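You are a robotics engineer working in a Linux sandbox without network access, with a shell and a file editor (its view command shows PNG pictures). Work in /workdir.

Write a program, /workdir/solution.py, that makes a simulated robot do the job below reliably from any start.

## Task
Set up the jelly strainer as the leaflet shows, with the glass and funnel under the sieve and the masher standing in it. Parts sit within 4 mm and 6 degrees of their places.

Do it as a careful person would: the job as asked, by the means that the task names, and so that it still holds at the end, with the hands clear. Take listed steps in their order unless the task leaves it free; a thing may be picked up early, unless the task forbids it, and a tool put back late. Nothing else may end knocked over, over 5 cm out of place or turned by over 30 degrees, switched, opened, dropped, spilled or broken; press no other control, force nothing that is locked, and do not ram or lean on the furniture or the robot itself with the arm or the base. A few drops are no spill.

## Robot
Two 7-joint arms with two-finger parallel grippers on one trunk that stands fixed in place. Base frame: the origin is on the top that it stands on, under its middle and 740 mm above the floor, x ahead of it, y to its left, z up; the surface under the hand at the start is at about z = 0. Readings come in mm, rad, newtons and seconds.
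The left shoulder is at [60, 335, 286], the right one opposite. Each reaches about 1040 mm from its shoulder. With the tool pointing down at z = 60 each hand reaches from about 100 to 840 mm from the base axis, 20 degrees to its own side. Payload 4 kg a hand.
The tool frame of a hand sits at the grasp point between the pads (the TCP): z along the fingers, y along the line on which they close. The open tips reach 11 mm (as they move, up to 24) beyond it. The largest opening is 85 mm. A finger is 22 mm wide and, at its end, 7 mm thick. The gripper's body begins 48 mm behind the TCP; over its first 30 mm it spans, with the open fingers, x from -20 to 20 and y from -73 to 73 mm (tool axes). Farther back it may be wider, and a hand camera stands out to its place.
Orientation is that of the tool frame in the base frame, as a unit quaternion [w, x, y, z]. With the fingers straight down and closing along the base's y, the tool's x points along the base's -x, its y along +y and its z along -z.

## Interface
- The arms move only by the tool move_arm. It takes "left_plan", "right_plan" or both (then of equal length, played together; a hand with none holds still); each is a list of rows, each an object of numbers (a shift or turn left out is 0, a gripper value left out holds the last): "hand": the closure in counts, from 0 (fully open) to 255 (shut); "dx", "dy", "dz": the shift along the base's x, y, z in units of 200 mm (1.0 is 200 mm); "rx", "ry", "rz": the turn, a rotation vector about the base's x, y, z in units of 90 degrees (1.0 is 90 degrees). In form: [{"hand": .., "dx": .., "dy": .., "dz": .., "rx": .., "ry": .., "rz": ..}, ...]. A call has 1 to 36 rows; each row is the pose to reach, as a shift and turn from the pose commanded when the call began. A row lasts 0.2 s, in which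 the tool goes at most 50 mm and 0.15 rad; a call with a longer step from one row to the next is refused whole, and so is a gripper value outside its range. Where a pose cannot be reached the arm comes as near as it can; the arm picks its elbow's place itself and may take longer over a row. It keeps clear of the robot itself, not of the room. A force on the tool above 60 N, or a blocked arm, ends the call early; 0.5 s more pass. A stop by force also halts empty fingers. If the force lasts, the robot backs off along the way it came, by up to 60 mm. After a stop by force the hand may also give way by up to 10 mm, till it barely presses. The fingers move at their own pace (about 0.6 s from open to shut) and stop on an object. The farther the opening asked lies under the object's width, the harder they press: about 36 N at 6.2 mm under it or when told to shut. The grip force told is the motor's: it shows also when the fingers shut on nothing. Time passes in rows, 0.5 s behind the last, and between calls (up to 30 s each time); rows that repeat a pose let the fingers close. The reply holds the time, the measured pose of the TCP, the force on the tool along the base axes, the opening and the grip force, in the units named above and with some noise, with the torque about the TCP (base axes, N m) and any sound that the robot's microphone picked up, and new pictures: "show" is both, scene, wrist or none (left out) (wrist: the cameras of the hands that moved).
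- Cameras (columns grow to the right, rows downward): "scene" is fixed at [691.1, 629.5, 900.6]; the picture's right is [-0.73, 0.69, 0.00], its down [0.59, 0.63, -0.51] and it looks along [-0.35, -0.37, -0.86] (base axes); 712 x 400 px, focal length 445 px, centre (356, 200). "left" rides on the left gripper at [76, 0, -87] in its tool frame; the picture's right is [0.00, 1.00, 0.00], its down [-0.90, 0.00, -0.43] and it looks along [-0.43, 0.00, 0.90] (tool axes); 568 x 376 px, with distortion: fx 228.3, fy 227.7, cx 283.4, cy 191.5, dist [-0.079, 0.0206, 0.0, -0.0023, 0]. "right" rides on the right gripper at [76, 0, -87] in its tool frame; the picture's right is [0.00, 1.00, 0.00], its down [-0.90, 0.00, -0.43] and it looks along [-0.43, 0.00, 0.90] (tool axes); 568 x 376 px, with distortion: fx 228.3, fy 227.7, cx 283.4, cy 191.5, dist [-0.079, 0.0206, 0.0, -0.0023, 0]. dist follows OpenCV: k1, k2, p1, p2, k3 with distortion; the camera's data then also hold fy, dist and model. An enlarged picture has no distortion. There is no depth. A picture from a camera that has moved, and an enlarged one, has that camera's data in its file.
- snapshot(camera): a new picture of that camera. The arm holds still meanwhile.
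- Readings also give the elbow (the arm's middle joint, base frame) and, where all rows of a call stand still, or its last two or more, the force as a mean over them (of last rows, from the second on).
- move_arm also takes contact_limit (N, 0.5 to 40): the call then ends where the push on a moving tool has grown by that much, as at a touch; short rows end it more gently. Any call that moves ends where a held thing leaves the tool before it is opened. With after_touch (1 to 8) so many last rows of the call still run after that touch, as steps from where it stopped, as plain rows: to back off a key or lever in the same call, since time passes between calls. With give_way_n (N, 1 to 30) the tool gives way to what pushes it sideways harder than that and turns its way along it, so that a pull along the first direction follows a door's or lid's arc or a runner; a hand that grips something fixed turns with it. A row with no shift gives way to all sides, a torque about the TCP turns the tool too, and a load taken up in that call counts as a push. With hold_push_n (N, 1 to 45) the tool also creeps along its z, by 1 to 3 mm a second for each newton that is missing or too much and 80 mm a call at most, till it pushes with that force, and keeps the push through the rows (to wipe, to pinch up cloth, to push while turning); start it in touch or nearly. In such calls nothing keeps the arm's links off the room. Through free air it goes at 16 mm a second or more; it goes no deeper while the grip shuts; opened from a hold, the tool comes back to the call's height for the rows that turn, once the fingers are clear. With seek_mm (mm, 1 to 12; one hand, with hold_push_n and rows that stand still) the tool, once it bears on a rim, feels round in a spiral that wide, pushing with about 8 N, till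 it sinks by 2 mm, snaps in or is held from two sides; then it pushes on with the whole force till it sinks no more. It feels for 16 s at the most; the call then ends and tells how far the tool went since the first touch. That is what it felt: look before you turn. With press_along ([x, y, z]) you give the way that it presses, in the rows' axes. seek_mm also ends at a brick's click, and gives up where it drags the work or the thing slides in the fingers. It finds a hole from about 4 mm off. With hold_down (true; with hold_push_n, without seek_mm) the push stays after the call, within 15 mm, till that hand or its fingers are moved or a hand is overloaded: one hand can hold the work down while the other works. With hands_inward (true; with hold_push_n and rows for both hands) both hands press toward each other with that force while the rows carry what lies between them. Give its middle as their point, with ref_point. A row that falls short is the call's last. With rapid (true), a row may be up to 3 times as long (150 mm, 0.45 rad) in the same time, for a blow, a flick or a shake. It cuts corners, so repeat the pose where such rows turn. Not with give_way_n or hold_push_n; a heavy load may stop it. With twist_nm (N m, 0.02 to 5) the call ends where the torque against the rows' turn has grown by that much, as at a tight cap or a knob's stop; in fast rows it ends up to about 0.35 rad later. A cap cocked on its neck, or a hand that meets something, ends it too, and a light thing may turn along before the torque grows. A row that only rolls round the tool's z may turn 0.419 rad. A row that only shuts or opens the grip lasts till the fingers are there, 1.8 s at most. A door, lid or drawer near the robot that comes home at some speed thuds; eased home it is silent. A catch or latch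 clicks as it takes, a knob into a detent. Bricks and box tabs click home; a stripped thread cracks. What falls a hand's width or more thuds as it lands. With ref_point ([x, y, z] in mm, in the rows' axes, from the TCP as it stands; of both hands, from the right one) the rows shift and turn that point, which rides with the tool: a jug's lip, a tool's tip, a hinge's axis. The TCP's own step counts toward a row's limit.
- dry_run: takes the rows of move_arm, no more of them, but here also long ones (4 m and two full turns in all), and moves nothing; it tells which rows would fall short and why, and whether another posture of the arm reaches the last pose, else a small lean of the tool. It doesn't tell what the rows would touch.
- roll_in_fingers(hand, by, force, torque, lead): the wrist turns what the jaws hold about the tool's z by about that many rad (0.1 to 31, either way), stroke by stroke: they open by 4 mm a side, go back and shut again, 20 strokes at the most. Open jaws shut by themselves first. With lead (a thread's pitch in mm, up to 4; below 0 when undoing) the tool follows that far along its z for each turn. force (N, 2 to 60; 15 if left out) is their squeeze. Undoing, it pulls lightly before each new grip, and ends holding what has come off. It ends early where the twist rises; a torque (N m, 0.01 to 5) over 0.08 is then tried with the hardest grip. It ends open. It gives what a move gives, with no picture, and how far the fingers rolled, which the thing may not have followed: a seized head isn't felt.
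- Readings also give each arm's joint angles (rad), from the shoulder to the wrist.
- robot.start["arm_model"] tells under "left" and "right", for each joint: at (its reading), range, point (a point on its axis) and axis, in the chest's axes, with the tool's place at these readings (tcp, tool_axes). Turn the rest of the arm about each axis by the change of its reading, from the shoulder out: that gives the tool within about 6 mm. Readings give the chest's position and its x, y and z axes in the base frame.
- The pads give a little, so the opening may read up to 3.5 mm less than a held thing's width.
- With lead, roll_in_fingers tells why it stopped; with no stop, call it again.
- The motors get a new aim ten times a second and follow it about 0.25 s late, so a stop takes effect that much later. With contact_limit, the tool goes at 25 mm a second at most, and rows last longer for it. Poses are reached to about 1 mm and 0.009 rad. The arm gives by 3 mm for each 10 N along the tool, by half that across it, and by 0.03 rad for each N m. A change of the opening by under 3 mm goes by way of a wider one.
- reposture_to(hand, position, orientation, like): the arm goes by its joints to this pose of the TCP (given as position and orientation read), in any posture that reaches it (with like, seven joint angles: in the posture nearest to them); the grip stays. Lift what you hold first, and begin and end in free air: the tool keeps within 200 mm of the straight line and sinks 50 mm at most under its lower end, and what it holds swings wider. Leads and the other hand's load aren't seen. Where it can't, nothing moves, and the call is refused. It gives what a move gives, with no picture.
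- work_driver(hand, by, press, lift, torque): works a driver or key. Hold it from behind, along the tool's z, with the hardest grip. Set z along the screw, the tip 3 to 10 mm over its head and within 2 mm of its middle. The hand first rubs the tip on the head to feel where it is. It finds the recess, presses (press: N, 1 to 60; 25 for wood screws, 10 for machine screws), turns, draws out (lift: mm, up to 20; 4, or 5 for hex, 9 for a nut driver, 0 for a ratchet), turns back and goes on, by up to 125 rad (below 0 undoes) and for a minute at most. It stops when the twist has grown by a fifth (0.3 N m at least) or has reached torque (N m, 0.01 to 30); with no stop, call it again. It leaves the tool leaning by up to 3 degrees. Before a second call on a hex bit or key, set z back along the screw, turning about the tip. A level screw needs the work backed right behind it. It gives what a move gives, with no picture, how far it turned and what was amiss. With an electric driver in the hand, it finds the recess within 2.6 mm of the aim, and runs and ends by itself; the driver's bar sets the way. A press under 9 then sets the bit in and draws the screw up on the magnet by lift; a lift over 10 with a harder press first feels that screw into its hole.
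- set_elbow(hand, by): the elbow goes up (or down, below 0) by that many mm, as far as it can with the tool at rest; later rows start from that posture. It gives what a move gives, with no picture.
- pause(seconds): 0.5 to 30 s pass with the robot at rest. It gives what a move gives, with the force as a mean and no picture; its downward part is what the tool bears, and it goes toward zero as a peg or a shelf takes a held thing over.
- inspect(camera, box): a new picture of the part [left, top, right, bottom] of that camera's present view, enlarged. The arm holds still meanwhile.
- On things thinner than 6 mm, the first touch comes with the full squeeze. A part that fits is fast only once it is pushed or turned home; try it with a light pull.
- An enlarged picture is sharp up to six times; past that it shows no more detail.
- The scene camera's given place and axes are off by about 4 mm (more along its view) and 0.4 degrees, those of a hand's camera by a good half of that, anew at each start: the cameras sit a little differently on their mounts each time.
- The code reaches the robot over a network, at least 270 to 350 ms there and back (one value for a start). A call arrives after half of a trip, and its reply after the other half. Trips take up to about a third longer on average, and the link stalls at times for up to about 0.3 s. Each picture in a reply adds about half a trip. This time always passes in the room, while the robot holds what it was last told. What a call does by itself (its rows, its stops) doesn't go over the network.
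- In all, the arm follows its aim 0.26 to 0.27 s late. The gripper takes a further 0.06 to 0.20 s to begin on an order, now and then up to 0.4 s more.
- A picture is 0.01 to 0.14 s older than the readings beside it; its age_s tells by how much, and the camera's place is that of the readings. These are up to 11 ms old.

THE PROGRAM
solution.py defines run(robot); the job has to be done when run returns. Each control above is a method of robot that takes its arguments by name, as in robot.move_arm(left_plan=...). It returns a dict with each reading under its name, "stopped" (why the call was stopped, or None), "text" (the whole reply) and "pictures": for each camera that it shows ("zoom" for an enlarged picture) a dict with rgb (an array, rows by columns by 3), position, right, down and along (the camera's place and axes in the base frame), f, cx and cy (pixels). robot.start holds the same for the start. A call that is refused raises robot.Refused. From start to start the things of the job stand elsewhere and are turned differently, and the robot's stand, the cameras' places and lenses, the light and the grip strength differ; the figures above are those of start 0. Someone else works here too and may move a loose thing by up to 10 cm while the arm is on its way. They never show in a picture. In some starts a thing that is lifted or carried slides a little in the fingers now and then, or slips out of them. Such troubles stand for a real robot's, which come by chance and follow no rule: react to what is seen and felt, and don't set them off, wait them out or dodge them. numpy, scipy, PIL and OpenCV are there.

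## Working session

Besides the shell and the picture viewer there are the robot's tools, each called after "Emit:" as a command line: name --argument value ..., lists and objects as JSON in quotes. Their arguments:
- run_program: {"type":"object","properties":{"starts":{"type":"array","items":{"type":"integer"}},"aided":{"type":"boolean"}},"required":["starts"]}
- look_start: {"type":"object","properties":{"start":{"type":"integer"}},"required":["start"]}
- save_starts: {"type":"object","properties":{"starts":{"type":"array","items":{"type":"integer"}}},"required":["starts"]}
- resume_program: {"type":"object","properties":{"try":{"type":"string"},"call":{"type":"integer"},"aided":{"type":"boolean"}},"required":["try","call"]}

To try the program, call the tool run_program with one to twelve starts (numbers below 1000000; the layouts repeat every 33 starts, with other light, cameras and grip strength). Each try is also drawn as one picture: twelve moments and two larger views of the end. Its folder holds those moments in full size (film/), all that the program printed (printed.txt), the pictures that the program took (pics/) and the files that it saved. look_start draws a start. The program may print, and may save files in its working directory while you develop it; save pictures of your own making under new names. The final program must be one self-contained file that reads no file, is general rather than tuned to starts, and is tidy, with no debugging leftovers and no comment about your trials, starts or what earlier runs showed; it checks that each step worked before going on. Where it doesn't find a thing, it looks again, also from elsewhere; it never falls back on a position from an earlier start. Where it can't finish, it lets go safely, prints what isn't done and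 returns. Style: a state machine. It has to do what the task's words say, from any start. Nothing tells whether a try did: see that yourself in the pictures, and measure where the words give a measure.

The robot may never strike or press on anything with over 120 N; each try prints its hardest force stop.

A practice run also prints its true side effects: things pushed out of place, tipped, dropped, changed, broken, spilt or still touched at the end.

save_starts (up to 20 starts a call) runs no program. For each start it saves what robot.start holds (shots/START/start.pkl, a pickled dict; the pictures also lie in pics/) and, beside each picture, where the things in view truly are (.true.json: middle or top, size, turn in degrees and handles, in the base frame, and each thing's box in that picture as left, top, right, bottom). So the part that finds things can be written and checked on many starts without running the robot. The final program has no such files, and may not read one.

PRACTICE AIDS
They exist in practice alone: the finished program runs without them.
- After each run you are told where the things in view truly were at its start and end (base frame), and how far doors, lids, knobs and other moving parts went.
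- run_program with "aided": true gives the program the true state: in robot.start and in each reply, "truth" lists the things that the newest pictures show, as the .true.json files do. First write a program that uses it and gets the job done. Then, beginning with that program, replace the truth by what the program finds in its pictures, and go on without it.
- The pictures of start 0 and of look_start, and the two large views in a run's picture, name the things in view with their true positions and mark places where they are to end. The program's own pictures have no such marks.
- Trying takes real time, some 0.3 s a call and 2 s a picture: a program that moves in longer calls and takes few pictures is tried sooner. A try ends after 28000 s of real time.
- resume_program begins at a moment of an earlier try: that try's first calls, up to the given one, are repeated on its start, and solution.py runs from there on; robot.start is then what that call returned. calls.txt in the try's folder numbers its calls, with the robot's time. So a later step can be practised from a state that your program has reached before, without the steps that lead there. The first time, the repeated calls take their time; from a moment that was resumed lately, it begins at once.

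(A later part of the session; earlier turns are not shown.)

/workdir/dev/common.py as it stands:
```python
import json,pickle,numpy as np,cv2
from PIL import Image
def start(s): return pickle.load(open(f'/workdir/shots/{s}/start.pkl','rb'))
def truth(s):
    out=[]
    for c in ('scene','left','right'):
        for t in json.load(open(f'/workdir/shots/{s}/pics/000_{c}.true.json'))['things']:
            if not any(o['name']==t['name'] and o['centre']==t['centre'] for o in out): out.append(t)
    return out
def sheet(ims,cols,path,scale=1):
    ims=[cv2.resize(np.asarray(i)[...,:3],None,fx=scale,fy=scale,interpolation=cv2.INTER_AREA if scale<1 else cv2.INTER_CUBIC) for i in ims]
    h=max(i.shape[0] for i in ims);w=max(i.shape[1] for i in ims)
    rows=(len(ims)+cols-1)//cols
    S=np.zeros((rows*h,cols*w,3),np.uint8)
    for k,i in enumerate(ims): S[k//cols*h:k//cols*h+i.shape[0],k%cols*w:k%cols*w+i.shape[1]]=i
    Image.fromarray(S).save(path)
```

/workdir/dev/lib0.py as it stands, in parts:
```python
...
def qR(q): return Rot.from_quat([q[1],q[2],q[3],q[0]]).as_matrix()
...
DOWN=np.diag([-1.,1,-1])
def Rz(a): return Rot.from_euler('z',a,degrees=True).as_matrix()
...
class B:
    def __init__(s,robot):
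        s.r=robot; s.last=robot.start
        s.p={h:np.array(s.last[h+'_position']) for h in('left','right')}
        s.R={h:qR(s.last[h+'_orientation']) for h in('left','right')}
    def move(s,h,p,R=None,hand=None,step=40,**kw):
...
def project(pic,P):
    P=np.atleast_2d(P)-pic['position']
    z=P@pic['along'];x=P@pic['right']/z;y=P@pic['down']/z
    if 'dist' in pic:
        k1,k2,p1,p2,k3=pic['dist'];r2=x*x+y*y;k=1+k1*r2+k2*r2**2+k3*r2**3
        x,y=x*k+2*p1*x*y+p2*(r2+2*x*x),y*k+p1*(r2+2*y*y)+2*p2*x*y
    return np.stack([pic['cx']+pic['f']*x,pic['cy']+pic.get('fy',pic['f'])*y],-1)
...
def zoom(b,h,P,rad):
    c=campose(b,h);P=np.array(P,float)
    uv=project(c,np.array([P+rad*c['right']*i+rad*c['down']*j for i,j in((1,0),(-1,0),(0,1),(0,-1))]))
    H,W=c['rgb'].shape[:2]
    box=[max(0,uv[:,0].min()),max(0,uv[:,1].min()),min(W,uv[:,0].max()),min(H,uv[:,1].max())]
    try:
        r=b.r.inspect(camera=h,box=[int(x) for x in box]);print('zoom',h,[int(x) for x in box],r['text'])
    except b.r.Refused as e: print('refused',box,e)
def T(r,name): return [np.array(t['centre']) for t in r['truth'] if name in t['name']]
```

View /workdir/v/a.png

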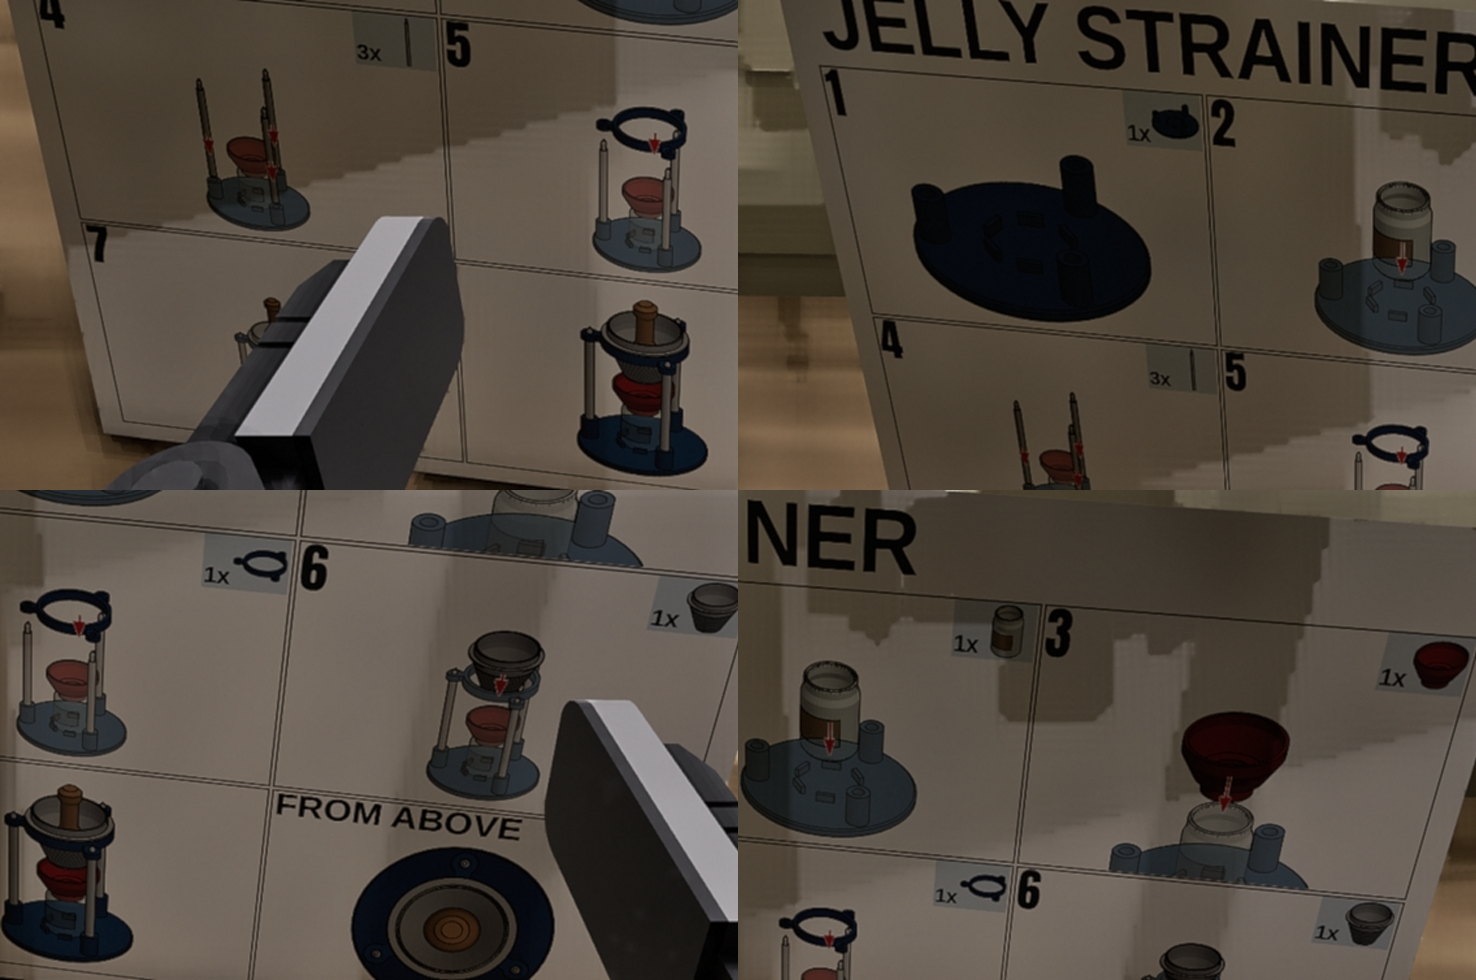

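View /workdir/v/b.png

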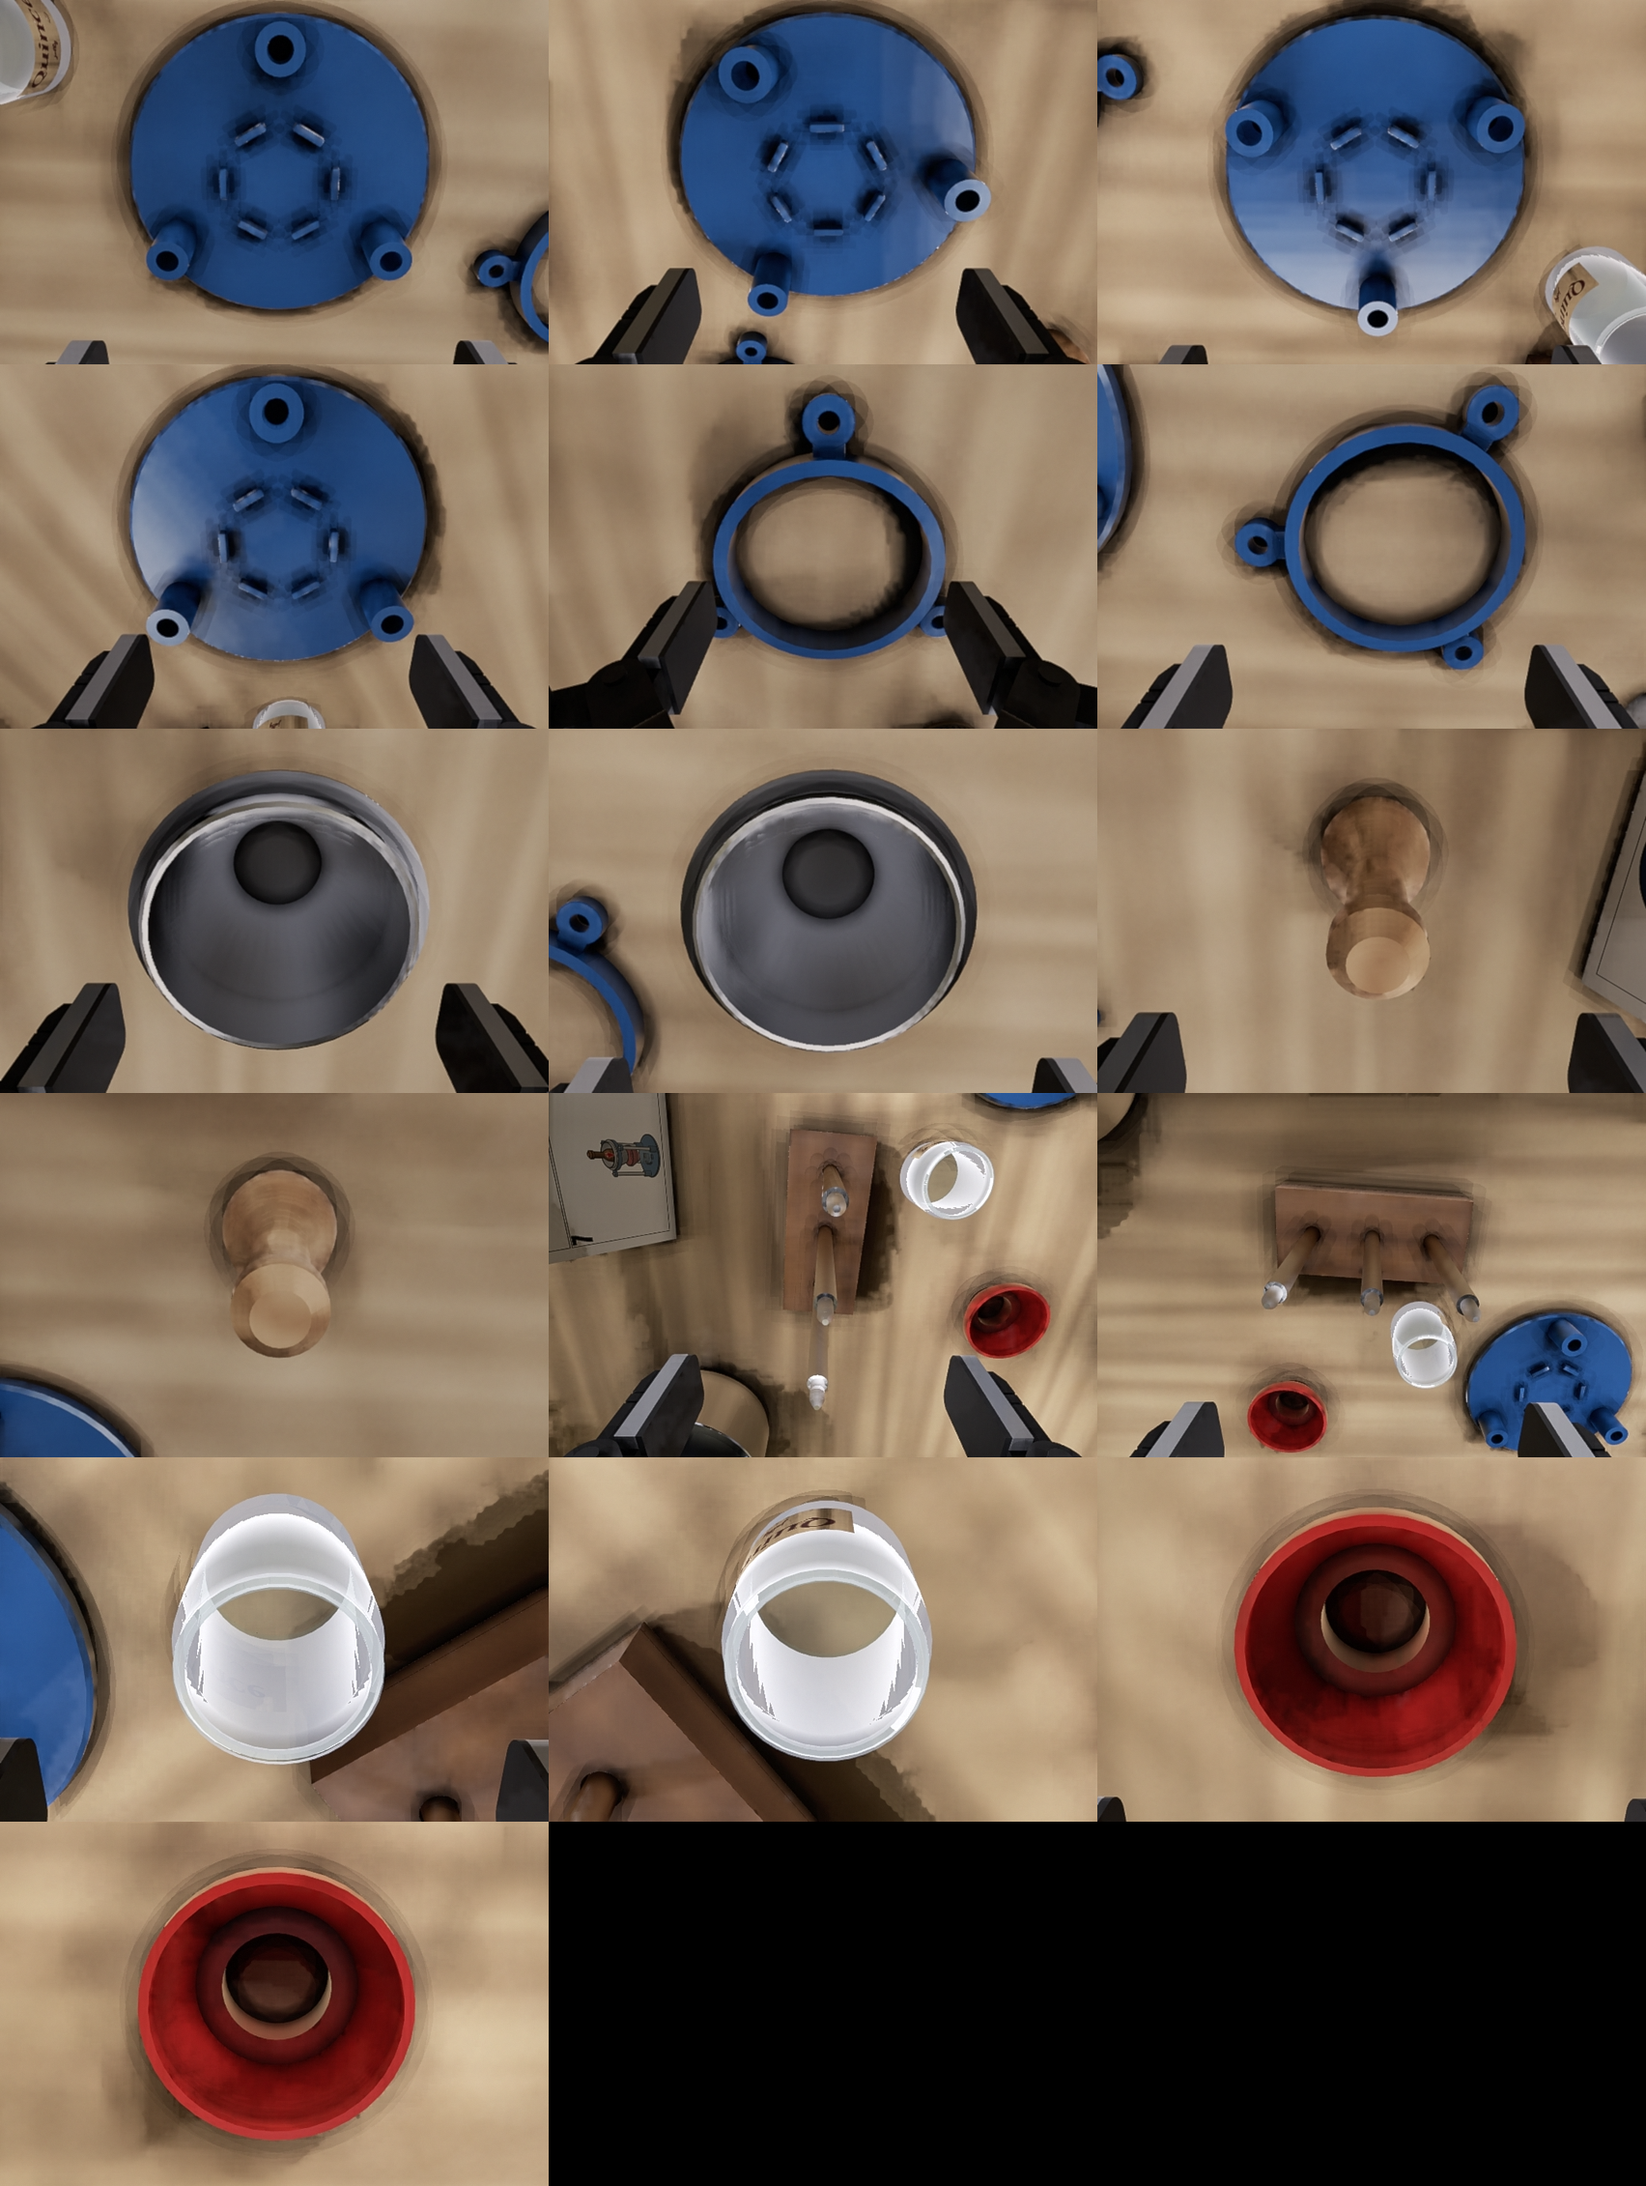

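```bash
cd /workdir/dev; cat > meas.py <<'E'
from common import *
from lib0 import *
import glob
from scipy.optimize import least_squares
from scipy.ndimage import map_coordinates
def load(run,n,kind='zoom'):
    d=glob.glob(f'/workdir/runs/{run:03d}_*')[0]
    p=json.load(open(f'{d}/pics/{n:03d}_{kind}.json'))
    for k in('position','right','down','along'):p[k]=np.array(p[k])
    p['rgb']=np.array(Image.open(f'{d}/pics/{n:03d}_{kind}.png'))[...,:3]
    return p
def corr(p,c):
    q=dict(p);R=np.stack([p['right'],p['down'],p['along']],1)
    u,_,v=np.linalg.svd(R);R=u@v
    q['position']=p['position']+R@c[:3];R=R@Rot.from_rotvec(c[3:6]).as_matrix()
    q['right'],q['down'],q['along']=R.T
    if len(c)>6: q['f']=p['f']*(1+c[6])
    return q
def ray(p,uv):
    uv=np.atleast_2d(uv);return p['along']+np.outer((uv[:,0]-p['cx'])/p['f'],p['right'])+np.outer((uv[:,1]-p['cy'])/p['f'],p['down'])
def onz(p,uv,z):
    r=ray(p,uv);return p['position']+r*((z-p['position'][2])/r[:,2])[:,None]
def circ(c,r,n=48):
    a=np.arange(n)*2*np.pi/n;return np.array(c)+r*np.stack([np.cos(a),np.sin(a),0*a],1)
def ortho(p,c,half,res):
    g=np.arange(-half,half+res/2,res);X,Y=np.meshgrid(g,-g)
    uv=project(p,np.stack([X.ravel()+c[0],Y.ravel()+c[1],0*X.ravel()+c[2]],1)).reshape(*X.shape,2).astype(np.float32)
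    return cv2.remap(p['rgb'],uv[...,0],uv[...,1],cv2.INTER_LINEAR)
def edges(p,P,w):
    uv=project(p,P);t=np.roll(uv,-1,0)-np.roll(uv,1,0);n=np.stack([t[:,1],-t[:,0]],1);n/=np.linalg.norm(n,axis=1)[:,None]
    s=np.arange(-w-1,w+1.01,.25);q=(uv[:,None]+n[:,None]*s[None,:,None]).astype(np.float32)
    im=cv2.GaussianBlur(p['rgb'].astype(np.float32),(0,0),.8)
    pr=cv2.remap(im,q[...,0],q[...,1],cv2.INTER_CUBIC)
    g=np.linalg.norm(pr[:,4:]-pr[:,:-4],axis=2);k=g.argmax(1)
    return uv+n*s[2:-2][k][:,None],n,g.max(1)
E
cat > m1.py <<'E'
from meas import *
np.set_printoptions(precision=3,suppress=True,linewidth=150)
for s in range(5):
    d=start(s)
    for h in('left','right'):
        p=d['pictures'][h];R=qR(d[h+'_orientation'])
        print(s,h,R.T@(p['position']-d[h+'_position']),R.T@p['along'],R.T@p['right'],p['f'],p['fy'],p['cx'],p['cy'],p['dist'],p['rgb'].shape)
V=[load(4,n) for n in(16,19,21,24)]
# x: fx fy yaw R ztop rin rout + cam
x=np.array([241,59,np.radians(1),69,47,6.5,13,0,0,0,0,0,0.])
def model(x):
    out=[]
    for k in range(3):
        a=x[2]+k*2*np.pi/3;c=[x[0]+x[3]*np.cos(a),x[1]+x[3]*np.sin(a),x[4]]
        out+=[circ(c,x[5]),circ(c,x[6])]
    return out
print(onz(V[0],np.array([[283,49],[169,264],[396,264]])*1704/1666,47))
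E
python3 m1.py
```

```text
0 left [ 75.228   0.1   -86.051] [-0.43  -0.     0.903] [-0.001  1.    -0.   ] 228.3 227.7 283.4 191.5 [-0.079  0.021  0.    -0.002  0.   ] (376, 568, 3)
0 right [ 76.    0.  -87.3] [-0.43  -0.001  0.903] [0.    1.    0.001] 228.3 227.7 283.4 191.5 [-0.079  0.021  0.    -0.002  0.   ] (376, 568, 3)
1 left [ 75.8  -0.4 -85.7] [-0.431  0.     0.902] [ 0.  1. -0.] 228.3 227.7 283.4 191.5 [-0.079  0.021  0.    -0.002  0.   ] (376, 568, 3)
1 right [ 75.3   0.6 -87.1] [-0.431  0.     0.902] [-0.     1.    -0.001] 228.3 227.7 283.4 191.5 [-0.079  0.021  0.    -0.002  0.   ] (376, 568, 3)
2 left [ 76.    0.4 -85.7] [-0.43   0.     0.903] [-0.001  1.    -0.001] 228.3 227.7 283.4 191.5 [-0.079  0.021  0.    -0.002  0.   ] (376, 568, 3)
2 right [ 75.2    -0.176 -87.1  ] [-0.429  0.     0.903] [-0.  1. -0.] 228.3 227.7 283.4 191.5 [-0.079  0.021  0.    -0.002  0.   ] (376, 568, 3)
3 left [ 75.529   0.3   -85.751] [-0.428 -0.     0.904] [-0.  1. -0.] 228.3 227.7 283.4 191.5 [-0.079  0.021  0.    -0.002  0.   ] (376, 568, 3)
3 right [ 75.8  -0.1 -87.3] [-0.428  0.     0.903] [0.001 1.    0.   ] 228.3 227.7 283.4 191.5 [-0.079  0.021  0.    -0.002  0.   ] (376, 568, 3)
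4 left [ 75.6   0.4 -85.6] [-0.431  0.     0.902] [0.001 1.    0.   ] 228.3 227.7 283.4 191.5 [-0.079  0.021  0.    -0.002  0.   ] (376, 568, 3)
4 right [ 75.624  -0.751 -87.551] [-0.43   0.001  0.903] [0.002 1.    0.   ] 228.3 227.7 283.4 191.5 [-0.079  0.021  0.    -0.002  0.   ] (376, 568, 3)
[[311.196  60.465  47.   ]
 [205.324 118.804  47.   ]
 [207.751  -1.838  47.   ]]
```

```bash
cd /workdir/dev; cat >> meas.py <<'E'
def fit(V,model,x,free,cam,freecam=False,ws=(6,4,2,2),verbose=True):
    x=np.array(x,float);cam=np.array(cam,float)
    for w in ws:
        obs=[[edges(corr(v,cam),P,w) for P in model(x)] for v in V]
        def res(y):
            xx=x.copy();xx[free]=y[:len(free)];cc=y[len(free):] if freecam else cam
            out=[]
            for v,o in zip(V,obs):
                v=corr(v,cc)
                for P,(q,n,g) in zip(model(xx),o): out.append(((project(v,P)-q)*n).sum(1)*(g>4))
            if freecam: out.append(cc/np.array([3,3,3,.01,.01,.01,.01])[:len(cc)]*.3)
            return np.concatenate(out)
        r=least_squares(res,np.r_[x[free],cam] if freecam else x[free],loss='cauchy',f_scale=w/6,x_scale='jac')
        x[free]=r.x[:len(free)]
        if freecam: cam=r.x[len(free):]
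    if verbose: print('x',x,'cam',cam[:3],np.degrees(cam[3:6]),cam[6:],'mad',np.median(abs(r.fun[r.fun!=0])))
    return x,cam
def draw(v,Ps,sc=1,col=(0,255,0)):
    im=cv2.resize(v['rgb'],None,fx=sc,fy=sc,interpolation=cv2.INTER_CUBIC)
    for P in Ps:
        for u in project(v,P): cv2.circle(im,tuple(int(round((a+.5)*sc-.5)) for a in u),1,col,-1)
    return im
E
cat > m1.py <<'E'
from meas import *
np.set_printoptions(precision=3,suppress=True,linewidth=150)
V=[load(4,n) for n in(16,19,21,24)]
x=np.array([241,59,np.radians(1),70,47,6.5,12.5])
def model(x):
    out=[]
    for k in range(3):
        a=x[2]+k*2*np.pi/3;c=[x[0]+x[3]*np.cos(a),x[1]+x[3]*np.sin(a),x[4]]
        out+=[circ(c,x[5]),circ(c,x[6])]
    return out
x,cam=fit(V,model,x,[0,1,2],np.zeros(6),True,ws=(7,5,3))
x,cam=fit(V,model,x,list(range(7)),cam,True,ws=(3,2,2))
x[4]=47
x,cam=fit(V,model,x,[0,1,2,3,5,6],cam,True,ws=(3,2,2))
for v in V: fit([v],model,x,[0,1,2,4],cam,ws=(2,2))
np.save('cam4r.npy',cam)
H=[load(4,n) for n in(29,32)]
def hm(x): return model(x)+[circ([x[0],x[1],x[7]],x[8],96),circ([x[0],x[1],x[7]],x[9],96)]
ims=[ortho(corr(v,cam),[185,-136,16],90,.3) for v in H]+[ortho(corr(V[1],cam),[241,59,8],90,.3)]
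sheet(ims,3,'../v/a.png')
E
python3 m1.py
```

```text
x [241.383  60.222  -0.361  70.     47.      6.5    12.5  ] cam [27.269  4.785  0.245] [ 0.063 -9.243 19.572] [] mad 0.4339114242209464
x [241.473  59.806  -0.     70.121 108.747   5.996  11.509] cam [  0.03   27.024 -57.933] [ 0.133 -0.307  0.924] [] mad 0.2385108627381759
x [242.549  59.925   0.006  71.573  47.      7.05   10.845] cam [ -2.545  22.593 -62.037] [-0.867  0.157  0.717] [] mad 1.5868690041343636
x [242.458  59.803  -0.002  71.573  44.85    7.05   10.845] cam [ -2.545  22.593 -62.037] [-0.867  0.157  0.717] [] mad 1.2449620625717734
x [242.458  60.05    0.004  71.573  48.112   7.05   10.845] cam [ -2.545  22.593 -62.037] [-0.867  0.157  0.717] [] mad 1.631935045846807
x [241.943  59.598   0.006  71.573  48.708   7.05   10.845] cam [ -2.545  22.593 -62.037] [-0.867  0.157  0.717] [] mad 1.6292338892087936
x [241.708  60.348   0.018  71.573  48.463   7.05   10.845] cam [ -2.545  22.593 -62.037] [-0.867  0.157  0.717] [] mad 1.3003477083943444
```

View /workdir/v/a.png

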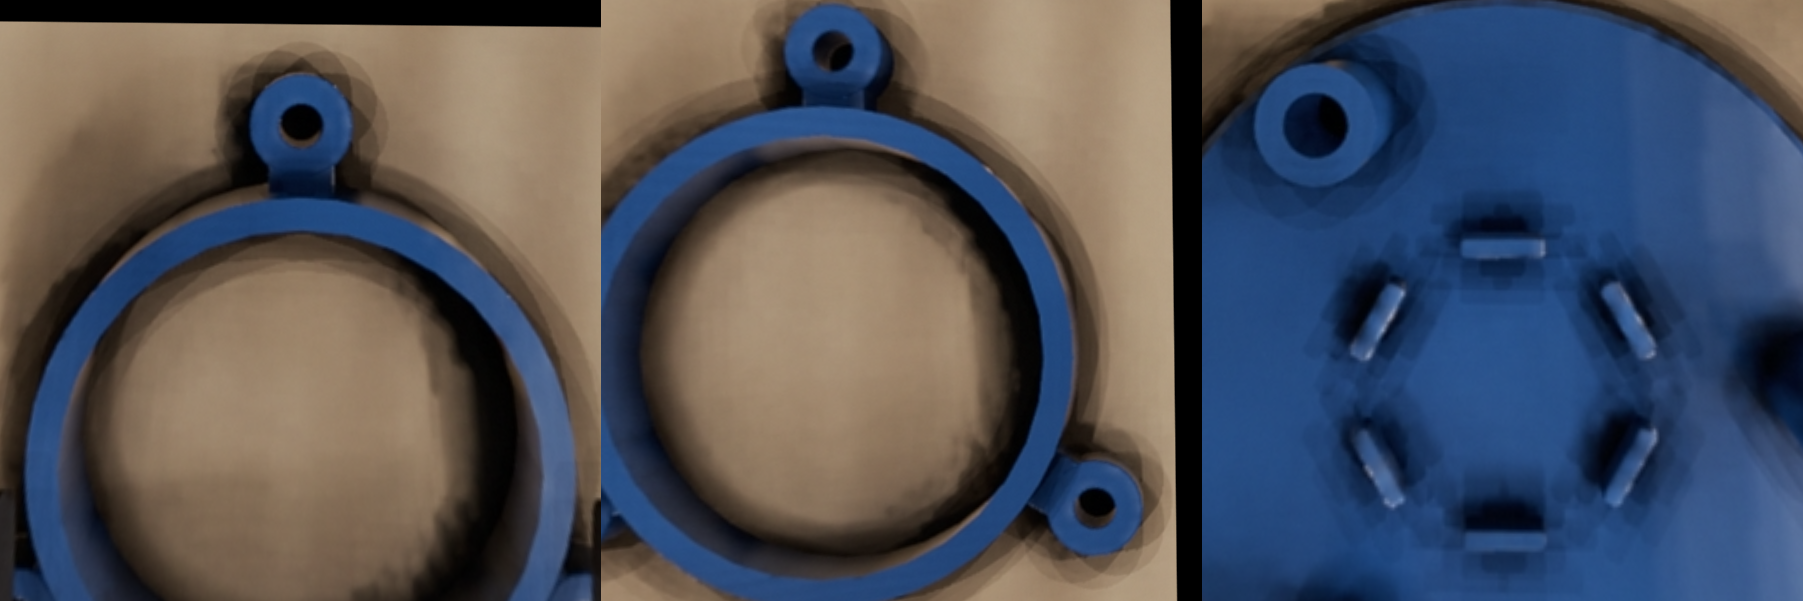

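```bash
cd /workdir/dev; sed -i 's/\[:len(cc)\]\*.3)/[:len(cc)]*3)/; s/loss=.cauchy.,f_scale=w\/6/loss="soft_l1",f_scale=w\/6/' meas.py
cat > m1.py <<'E'
from meas import *
np.set_printoptions(precision=3,suppress=True,linewidth=150)
V=[load(4,n) for n in(16,19,21,24)]
x=np.array([241,59,np.radians(1),70,47,6.2,11.6])
def model(x):
    out=[]
    for k in range(3):
        a=x[2]+k*2*np.pi/3;c=[x[0]+x[3]*np.cos(a),x[1]+x[3]*np.sin(a),x[4]]
        out+=[circ(c,x[5]),circ(c,x[6])]
    return out
x,cam=fit(V,model,x,[0,1],np.zeros(6),True,ws=(7,5,3))
x,cam=fit(V,model,x,[0,1,3,5,6],cam,True,ws=(3,2,2))
for v in V: fit([v],model,x,[0,1,2,4],cam,ws=(2,2))
np.save('cam4r.npy',cam)
H=[load(4,n) for n in(29,32)]
ims=[ortho(corr(v,cam),[185,-136,16],90,.3) for v in H]+[ortho(corr(V[1],cam),[241.4,59.8,8],90,.3)]
sheet(ims,3,'../v/a.png')
E
python3 m1.py
```

```text
x [241.541  59.984   0.017  70.     47.      6.2    11.6  ] cam [-1.319  0.343 -1.921] [ 0.097  0.113 -0.02 ] [] mad 0.2837962952284361
x [241.531  59.982   0.017  70.139  47.      5.972  11.529] cam [-1.32   0.304 -2.173] [ 0.084  0.114 -0.02 ] [] mad 0.24578264032610236
x [241.583  60.009   0.018  70.139  46.834   5.972  11.529] cam [-1.32   0.304 -2.173] [ 0.084  0.114 -0.02 ] [] mad 0.2168752823193822
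x [241.416  59.835   0.017  70.139  46.756   5.972  11.529] cam [-1.32   0.304 -2.173] [ 0.084  0.114 -0.02 ] [] mad 0.22958866936772904
x [241.598  60.028   0.018  70.139  47.13    5.972  11.529] cam [-1.32   0.304 -2.173] [ 0.084  0.114 -0.02 ] [] mad 0.23495418173609228
x [241.352  59.881   0.017  70.139  47.264   5.972  11.529] cam [-1.32   0.304 -2.173] [ 0.084  0.114 -0.02 ] [] mad 0.23289892122782968
```

View /workdir/v/a.png

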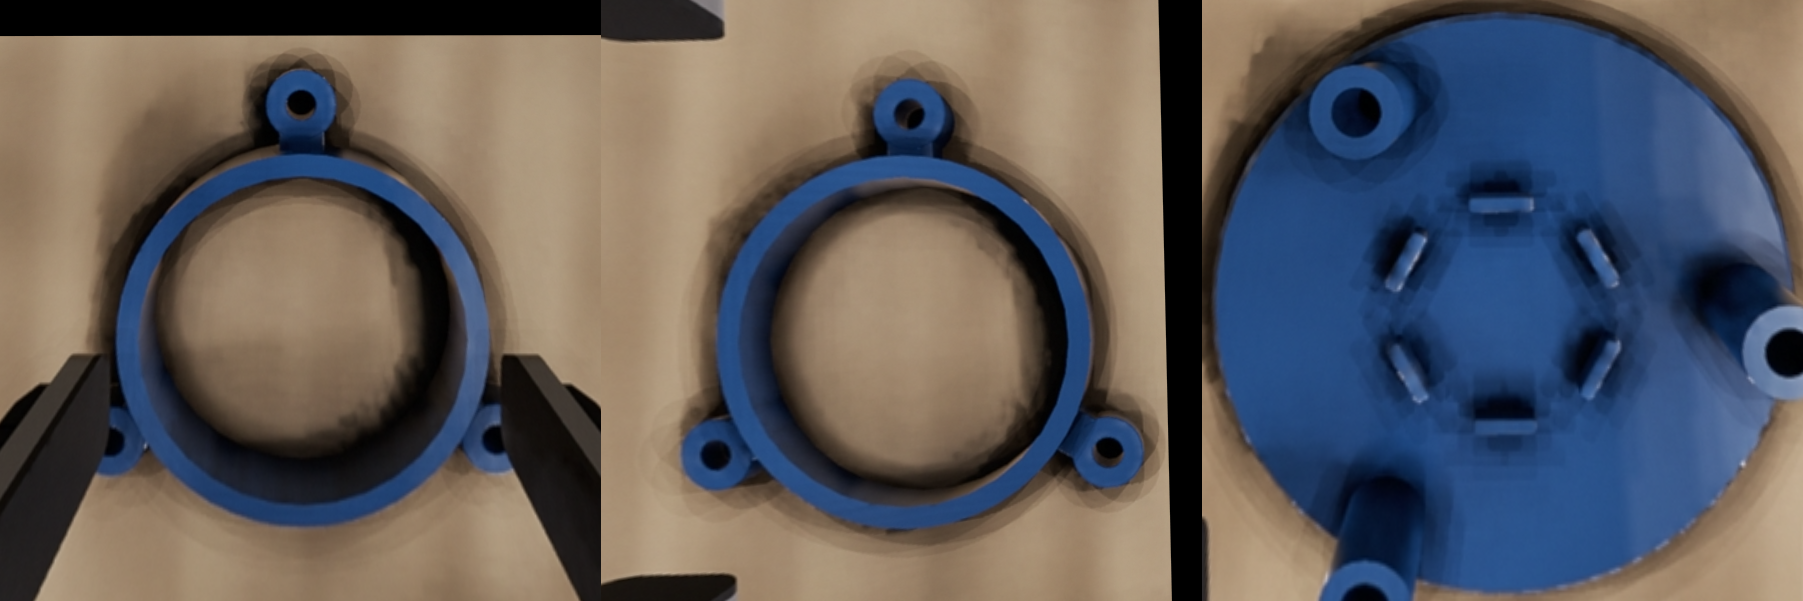

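```bash
cd /workdir; cat dev/lib0.py > solution.py; cat >> solution.py <<'E'
LOG=[]
def rec(b):
    LOG.append({k:(v if k!='pictures' else {c:{a:x for a,x in p.items() if a!='rgb'} for c,p in v.items()}) for k,v in b.last.items()})
    pickle.dump(LOG,open('log.pkl','wb'))
def grip(b,h,c):
    b.last=b.r.move_arm(**{h+'_plan':[dict(hand=c)]*2});print('grip',c,b.last[h+'_gripper_width'],b.last[h+'_grip_force'],b.last[h+'_contact_force'],b.last[h+'_ft_torque'])
def weigh(b,h):
    r=b.r.pause(seconds=1.5);print('weigh',r[h+'_gripper_width'],r[h+'_grip_force'],r[h+'_contact_force'],r[h+'_ft_torque'])
def run(robot):
    b=B(robot);rec(b)
    up=np.array([0,0,1.])
    hoop=np.array([202,-87,0.])+Rz(151)@[0,-12,0];sieve=np.array([528,9,0.]);masher=np.array([416,77,0.])
    glass=np.array([202,339,0.]);leg=np.array([444,402,0.])
    def show(h,P,R,zc,zg,rad,c0,off=np.zeros(3),S=np.array([230,620,380.])):
        b.move(h,b.p[h]*[1,1,0]+up*330)
        b.move(h,P+off+up*330,R,hand=c0,show='wrist');rec(b)
        weigh(b,h)
        b.move(h,P+off+up*zg,step=25,show='wrist');rec(b)
        grip(b,h,255)
        b.move(h,P+off+up*(zg+50),step=10,show='wrist');rec(b)
        weigh(b,h)
        zoom(b,h,P+up*(50+zc),rad)
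        b.move(h,P+off+up*(380+zg-zc),step=25);rec(b)
        b.move(h,S+off+up*(zg-zc),step=25,show='wrist');rec(b)
        zoom(b,'scene',S,rad)
        if rad>100:
            zoom(b,'scene',S-up*90,25)
            zoom(b,'scene',S+up*90,40)
            zoom(b,'scene',S+up*150,100)
        b.move(h,P+off+up*(380+zg-zc),step=25);rec(b)
        b.move(h,P+off+up*(zg+45),step=25);rec(b)
        b.move(h,P+off+up*(zg+1),step=5,contact_limit=10);rec(b)
        grip(b,h,c0)
        b.move(h,P+off+up*330,step=25);rec(b)
    show('left',leg,Rz(40)@DOWN,107,175,105,150)
    b.move('left',[450,600,400])
    show('right',masher,DOWN,61,105,70,60,S=np.array([300,100,380.]))
    show('right',sieve,DOWN,42,90,70,170,off=np.array([0,-47,0]),S=np.array([300,100,380.]))
    R=Rz(151-180)@DOWN
    show('right',hoop,R,8,26,80,170,off=Rz(151)@[0,-51,0],S=np.array([250,150,380.]))
    for c in range(0,256,30): grip(b,'left',c)
    print(b.last['text'])
E
```

```text
(no output)
```

Emit:
run_program --starts '[10]' --aided true

```text
start 10: the program ran to its end; ended at 165 s after 77 calls; force stops 0; side effects: none; picture: runs/005_start10/film.png
truly, at the start (base frame, mm): strainer foot middle [251.0, 190.0, 24.0], turned 98.0 degrees; strainer leg middle [444.0, 402.0, 107.0], turned -103.0 degrees; strainer leg middle [432.0, 353.0, 107.0], turned -103.0 degrees; strainer leg middle [421.0, 305.0, 107.0], turned -103.0 degrees; jelly glass middle [202.0, 339.0, 39.0], turned 168.0 degrees; jam funnel middle [126.0, 466.0, 23.0], turned -4.0 degrees; sieve hoop middle [202.0, -87.0, 8.0], turned 151.0 degrees; cone sieve middle [528.0, 9.0, 42.0], turned -77.0 degrees; wooden masher middle [416.0, 77.0, 61.0], turned 105.0 degrees; leg block middle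 [432.0, 353.0, 19.0], turned -103.0 degrees; leaflet middle [626.0, 309.0, 133.0], turned -86.0 degrees; stewing pan middle [580.0, 705.0, 46.0], turned 75.0 degrees; windfall quince middle [603.0, -226.0, 42.0], turned -90.0 degrees
truly, at the end (base frame, mm): strainer foot middle [251.0, 190.0, 24.0], turned 98.0 degrees; strainer leg middle [444.0, 401.0, 107.0], turned -104.0 degrees; strainer leg middle [432.0, 353.0, 107.0], turned -103.0 degrees; strainer leg middle [421.0, 305.0, 107.0], turned -103.0 degrees; jelly glass middle [202.0, 339.0, 39.0], turned 168.0 degrees; jam funnel middle [126.0, 466.0, 23.0], turned -4.0 degrees; sieve hoop middle [201.0, -88.0, 8.0], turned 152.0 degrees; cone sieve middle [528.0, 11.0, 42.0], turned -77.0 degrees; wooden masher middle [416.0, 75.0, 61.0], turned 104.0 degrees; stewing pan middle [580.0, 705.0, 46.0], turned 75.0 degrees
.5, 24.3] None [1.016, 0.611, -0.03, 2.196, 0.049, 0.333, 1.552]
grip 255 7.2 29.4 [0.9, 0.5, -0.3] [0.1, 0.13, -0.02]
right to [232.5 -31.9  76. ] at [232.6, -31.5, 75.5] None [1.002, 0.475, -0.054, 2.164, 0.049, 0.499, 1.548]
weigh 7.2 29.7 [-0.4, 0.4, -1.7] [0.05, -0.05, -0.02]
zoom right [59, 92, 333, 367] 1.27 times; it has an f, cx and cy of its own
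right to [232.5 -31.9 398. ] at [233.9, -31.2, 398.5] None [0.956, 0.075, -0.091, 1.489, 0.005, 1.574, 1.592]
right to [274.7 194.6 398. ] at [274.5, 195.4, 398.3] None [1.159, 0.691, -0.075, 0.565, 0.051, 1.881, 1.436]
zoom scene [354, 0, 451, 89] 4.49 times; it has an f, cx and cy of its own
right to [232.5 -31.9 398. ] at [233.5, -31.2, 397.6] None [0.941, 0.075, -0.108, 1.491, 0.007, 1.573, 1.588]
right to [232.5 -31.9  71. ] at [233.8, -33.0, 71.5] None [1.004, 0.485, -0.045, 2.168, 0.044, 0.487, 1.557]
right to [232.5 -31.9  27. ] at [232.8, -30.8, 27.0] None [1.014, 0.604, -0.038, 2.194, 0.061, 0.34, 1.534]
grip 170 27.7 0.1 [0.0, -0.4, -0.2] [0.0, -0.01, -0.02]
right to [232.5 -31.9 330. ] at [230.8, -31.4, 330.1] None [0.955, 0.087, -0.101, 1.695, 0.007, 1.356, 1.58]
grip 0 85.2 0.0 [0.2, -0.1, -0.1] [-0.03, 0.0, 0.0]
grip 30 75.2 0.1 [-0.5, 0.0, -0.6] [-0.01, 0.02, 0.04]
grip 60 65.3 0.1 [-0.2, -1.2, -0.1] [-0.01, 0.0, 0.01]
grip 90 55.3 0.1 [0.5, -0.8, 0.2] [-0.02, 0.0, 0.01]
grip 120 45.2 0.1 [-0.3, -0.5, 0.1] [0.02, -0.06, -0.02]
grip 150 35.2 0.1 [0.8, 0.2, 0.3] [-0.02, 0.01, 0.03]
grip 180 25.2 0.0 [0.3, -0.6, -0.2] [0.0, -0.02, 0.04]
grip 210 15.2 0.0 [-0.2, -0.2, -0.8] [0.02, 0.0, 0.01]
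grip 240 4.3 0.0 [0.0, 0.4, 0.3] [0.01, -0.02, 0.0]
time: 164.8
left_position: [448.7, 599.8, 398.4]
left_orientation: [0.002, -0.342, 0.94, 0.001]
left_contact_force: [0.0, 0.4, 0.3]
left_mean force: [-0.04, 0.08, 0.11]
left_ft_torque: [0.01, -0.02, 0.0]
left_gripper_width: 4.3
left_grip_force: 0.0
left_joint angles: [0.051, 0.635, 1.438, 1.107, -0.663, 1.862, -2.709]
left_elbow: [312.9, 328.5, 622.9]
right_position: [230.9, -31.1, 329.5]
right_orientation: [0.0, 0.25, 0.968, 0.001]
right_contact_force: [-0.2, 0.2, -0.4]
right_mean force: [-0.05, -0.06, 0.09]
right_ft_torque: [0.0, -0.01, 0.01]
right_gripper_width: 27.7
right_grip_force: 0.1
right_joint angles: [0.956, 0.089, -0.099, 1.693, 0.009, 1.356, 1.58]
right_elbow: [83.7, -302.7, 706.2]
left joints allow a turn about the tool's z of: [6.283, -0.524]
chest position: [0.1, -0.1, 285.7]
chest axes: [[1.0, 0.0, 0.0], [0.0, 1.0, 0.0], [0.0, 0.0, 1.0]]
```

```bash
cd /workdir/dev; grep -E "^(grip|weigh|refused)" ../runs/005_start10/printed.txt | head -18; cat > m2.py <<'E'
from meas import *
np.set_printoptions(precision=3,suppress=True,linewidth=150)
L=pickle.load(open('../runs/005_start10/log.pkl','rb'))
for d in L:
    for h,p in d['pictures'].items():
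        if h=='scene':continue
        R=qR(d[h+'_orientation']);print(h,d[h+'_position'],R.T@(p['position']-d[h+'_position']),R.T@p['along'],R.T@p['right'])
f=sorted(glob.glob('../runs/005_start10/pics/*zoom.png'));print([x[-12:-9] for x in f])
sheet([Image.open(x) for x in f],3,'../v/a.png',.8)
E
python3 m2.py
```

```text
weigh 35.5 0.0 [0.2, 1.0, -0.1] [-0.03, -0.02, -0.03]
grip 255 12.0 30.1 [-0.1, -0.1, 0.7] [0.0, 0.04, 0.0]
weigh 12.0 29.7 [-0.4, 0.0, -0.4] [-0.01, 0.01, -0.03]
refused [np.float64(93.25211783029658), 0, np.float64(191.29437722679754), np.float64(-26.97209197436038)] -26 is not a number from 0 to 400
refused [np.float64(3.3769386327184066), 0, np.float64(260.3950912493589), np.float64(-34.235958740205774)] -34 is not a number from 0 to 400
grip 150 34.8 0.1 [0.8, -0.7, 0.3] [0.05, 0.02, 0.02]
weigh 65.4 0.1 [0.3, -0.4, 0.3] [0.01, -0.04, 0.02]
grip 255 29.2 29.7 [-1.1, -0.5, -0.6] [0.02, 0.02, 0.01]
weigh 29.2 29.8 [0.6, 0.1, -1.2] [0.01, -0.01, 0.02]
grip 60 64.7 0.1 [-0.2, 0.9, -0.7] [-0.04, -0.02, 0.02]
weigh 28.2 0.1 [-0.6, -0.6, 0.4] [-0.01, -0.04, -0.03]
grip 255 11.1 30.0 [-0.8, -0.8, 0.0] [0.02, 0.0, 0.0]
weigh 11.1 30.1 [-0.4, -0.2, -0.4] [-0.06, -0.04, -0.01]
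grip 170 28.1 0.0 [0.2, 0.5, 0.1] [0.03, 0.0, -0.03]
weigh 28.1 0.1 [-0.8, -0.5, -0.6] [0.02, 0.03, -0.04]
grip 255 7.2 29.4 [0.9, 0.5, -0.3] [0.1, 0.13, -0.02]
weigh 7.2 29.7 [-0.4, 0.4, -1.7] [0.05, -0.05, -0.02]
grip 170 27.7 0.1 [0.0, -0.4, -0.2] [0.0, -0.01, -0.02]
right [370.2, 65.8, 241.3] [ 75.625   0.5   -87.451] [-0.429  0.     0.903] [-0.001  1.    -0.001]
left [369.6, 506.5, 320.2] [ 75.4  -0.6 -85.9] [-0.43   0.     0.903] [-0.002  1.    -0.001]
left [442.9, 403.1, 330.5] [ 75.57   -0.591 -85.691] [-0.43   0.001  0.903] [-0.002  1.    -0.002]
left [444.9, 401.4, 174.6] [ 75.902  -0.555 -86.1  ] [-0.431  0.001  0.902] [-0.     1.    -0.002]
left [444.1, 402.2, 224.4] [ 75.882  -0.626 -85.642] [-0.43   0.001  0.903] [-0.001  1.    -0.002]
left [229.3, 620.2, 447.5] [ 75.959  -0.562 -85.743] [-0.431  0.001  0.902] [-0.001  1.    -0.001]
right [417.2, 76.0, 330.4] [ 75.925   0.5   -87.452] [-0.429  0.001  0.903] [-0.001  1.    -0.001]
right [416.4, 78.9, 105.3] [ 76.    0.5 -87.2] [-0.43  -0.     0.903] [-0.001  1.     0.   ]
right [415.4, 78.5, 155.8] [ 75.525   0.6   -87.651] [-0.429  0.001  0.903] [-0.001  1.    -0.001]
right [299.5, 100.4, 424.0] [ 75.85    0.775 -87.703] [-0.428 -0.001  0.904] [-0.001  1.     0.   ]
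right [529.1, -38.8, 329.7] [ 76.2     0.675 -87.599] [-0.43  -0.001  0.903] [-0.001  1.     0.   ]
right [528.8, -39.2, 90.4] [ 75.7   0.6 -87.5] [-0.43  -0.     0.903] [-0.001  1.    -0.001]
right [527.6, -37.6, 139.6] [ 76.025   0.325 -87.453] [-0.43   0.001  0.903] [-0.001  1.    -0.001]
right [299.1, 53.6, 426.8] [ 75.625   0.625 -87.553] [-0.43   0.001  0.903] [-0.     1.    -0.001]
right [232.3, -33.7, 329.5] [ 76.042   0.394 -87.223] [-0.431 -0.001  0.902] [-0.001  1.     0.   ]
right [233.5, -32.5, 24.3] [ 75.876   0.366 -87.6  ] [-0.429  0.001  0.903] [-0.001  1.    -0.002]
right [232.6, -31.5, 75.5] [ 76.082   0.327 -87.633] [-0.428 -0.001  0.904] [-0.001  1.     0.   ]
right [274.5, 195.4, 398.3] [ 75.882   0.515 -87.47 ] [-0.428 -0.001  0.904] [0.    1.    0.001]
['010', '014', '015', '034', '038', '055', '059', '077', '081']
```

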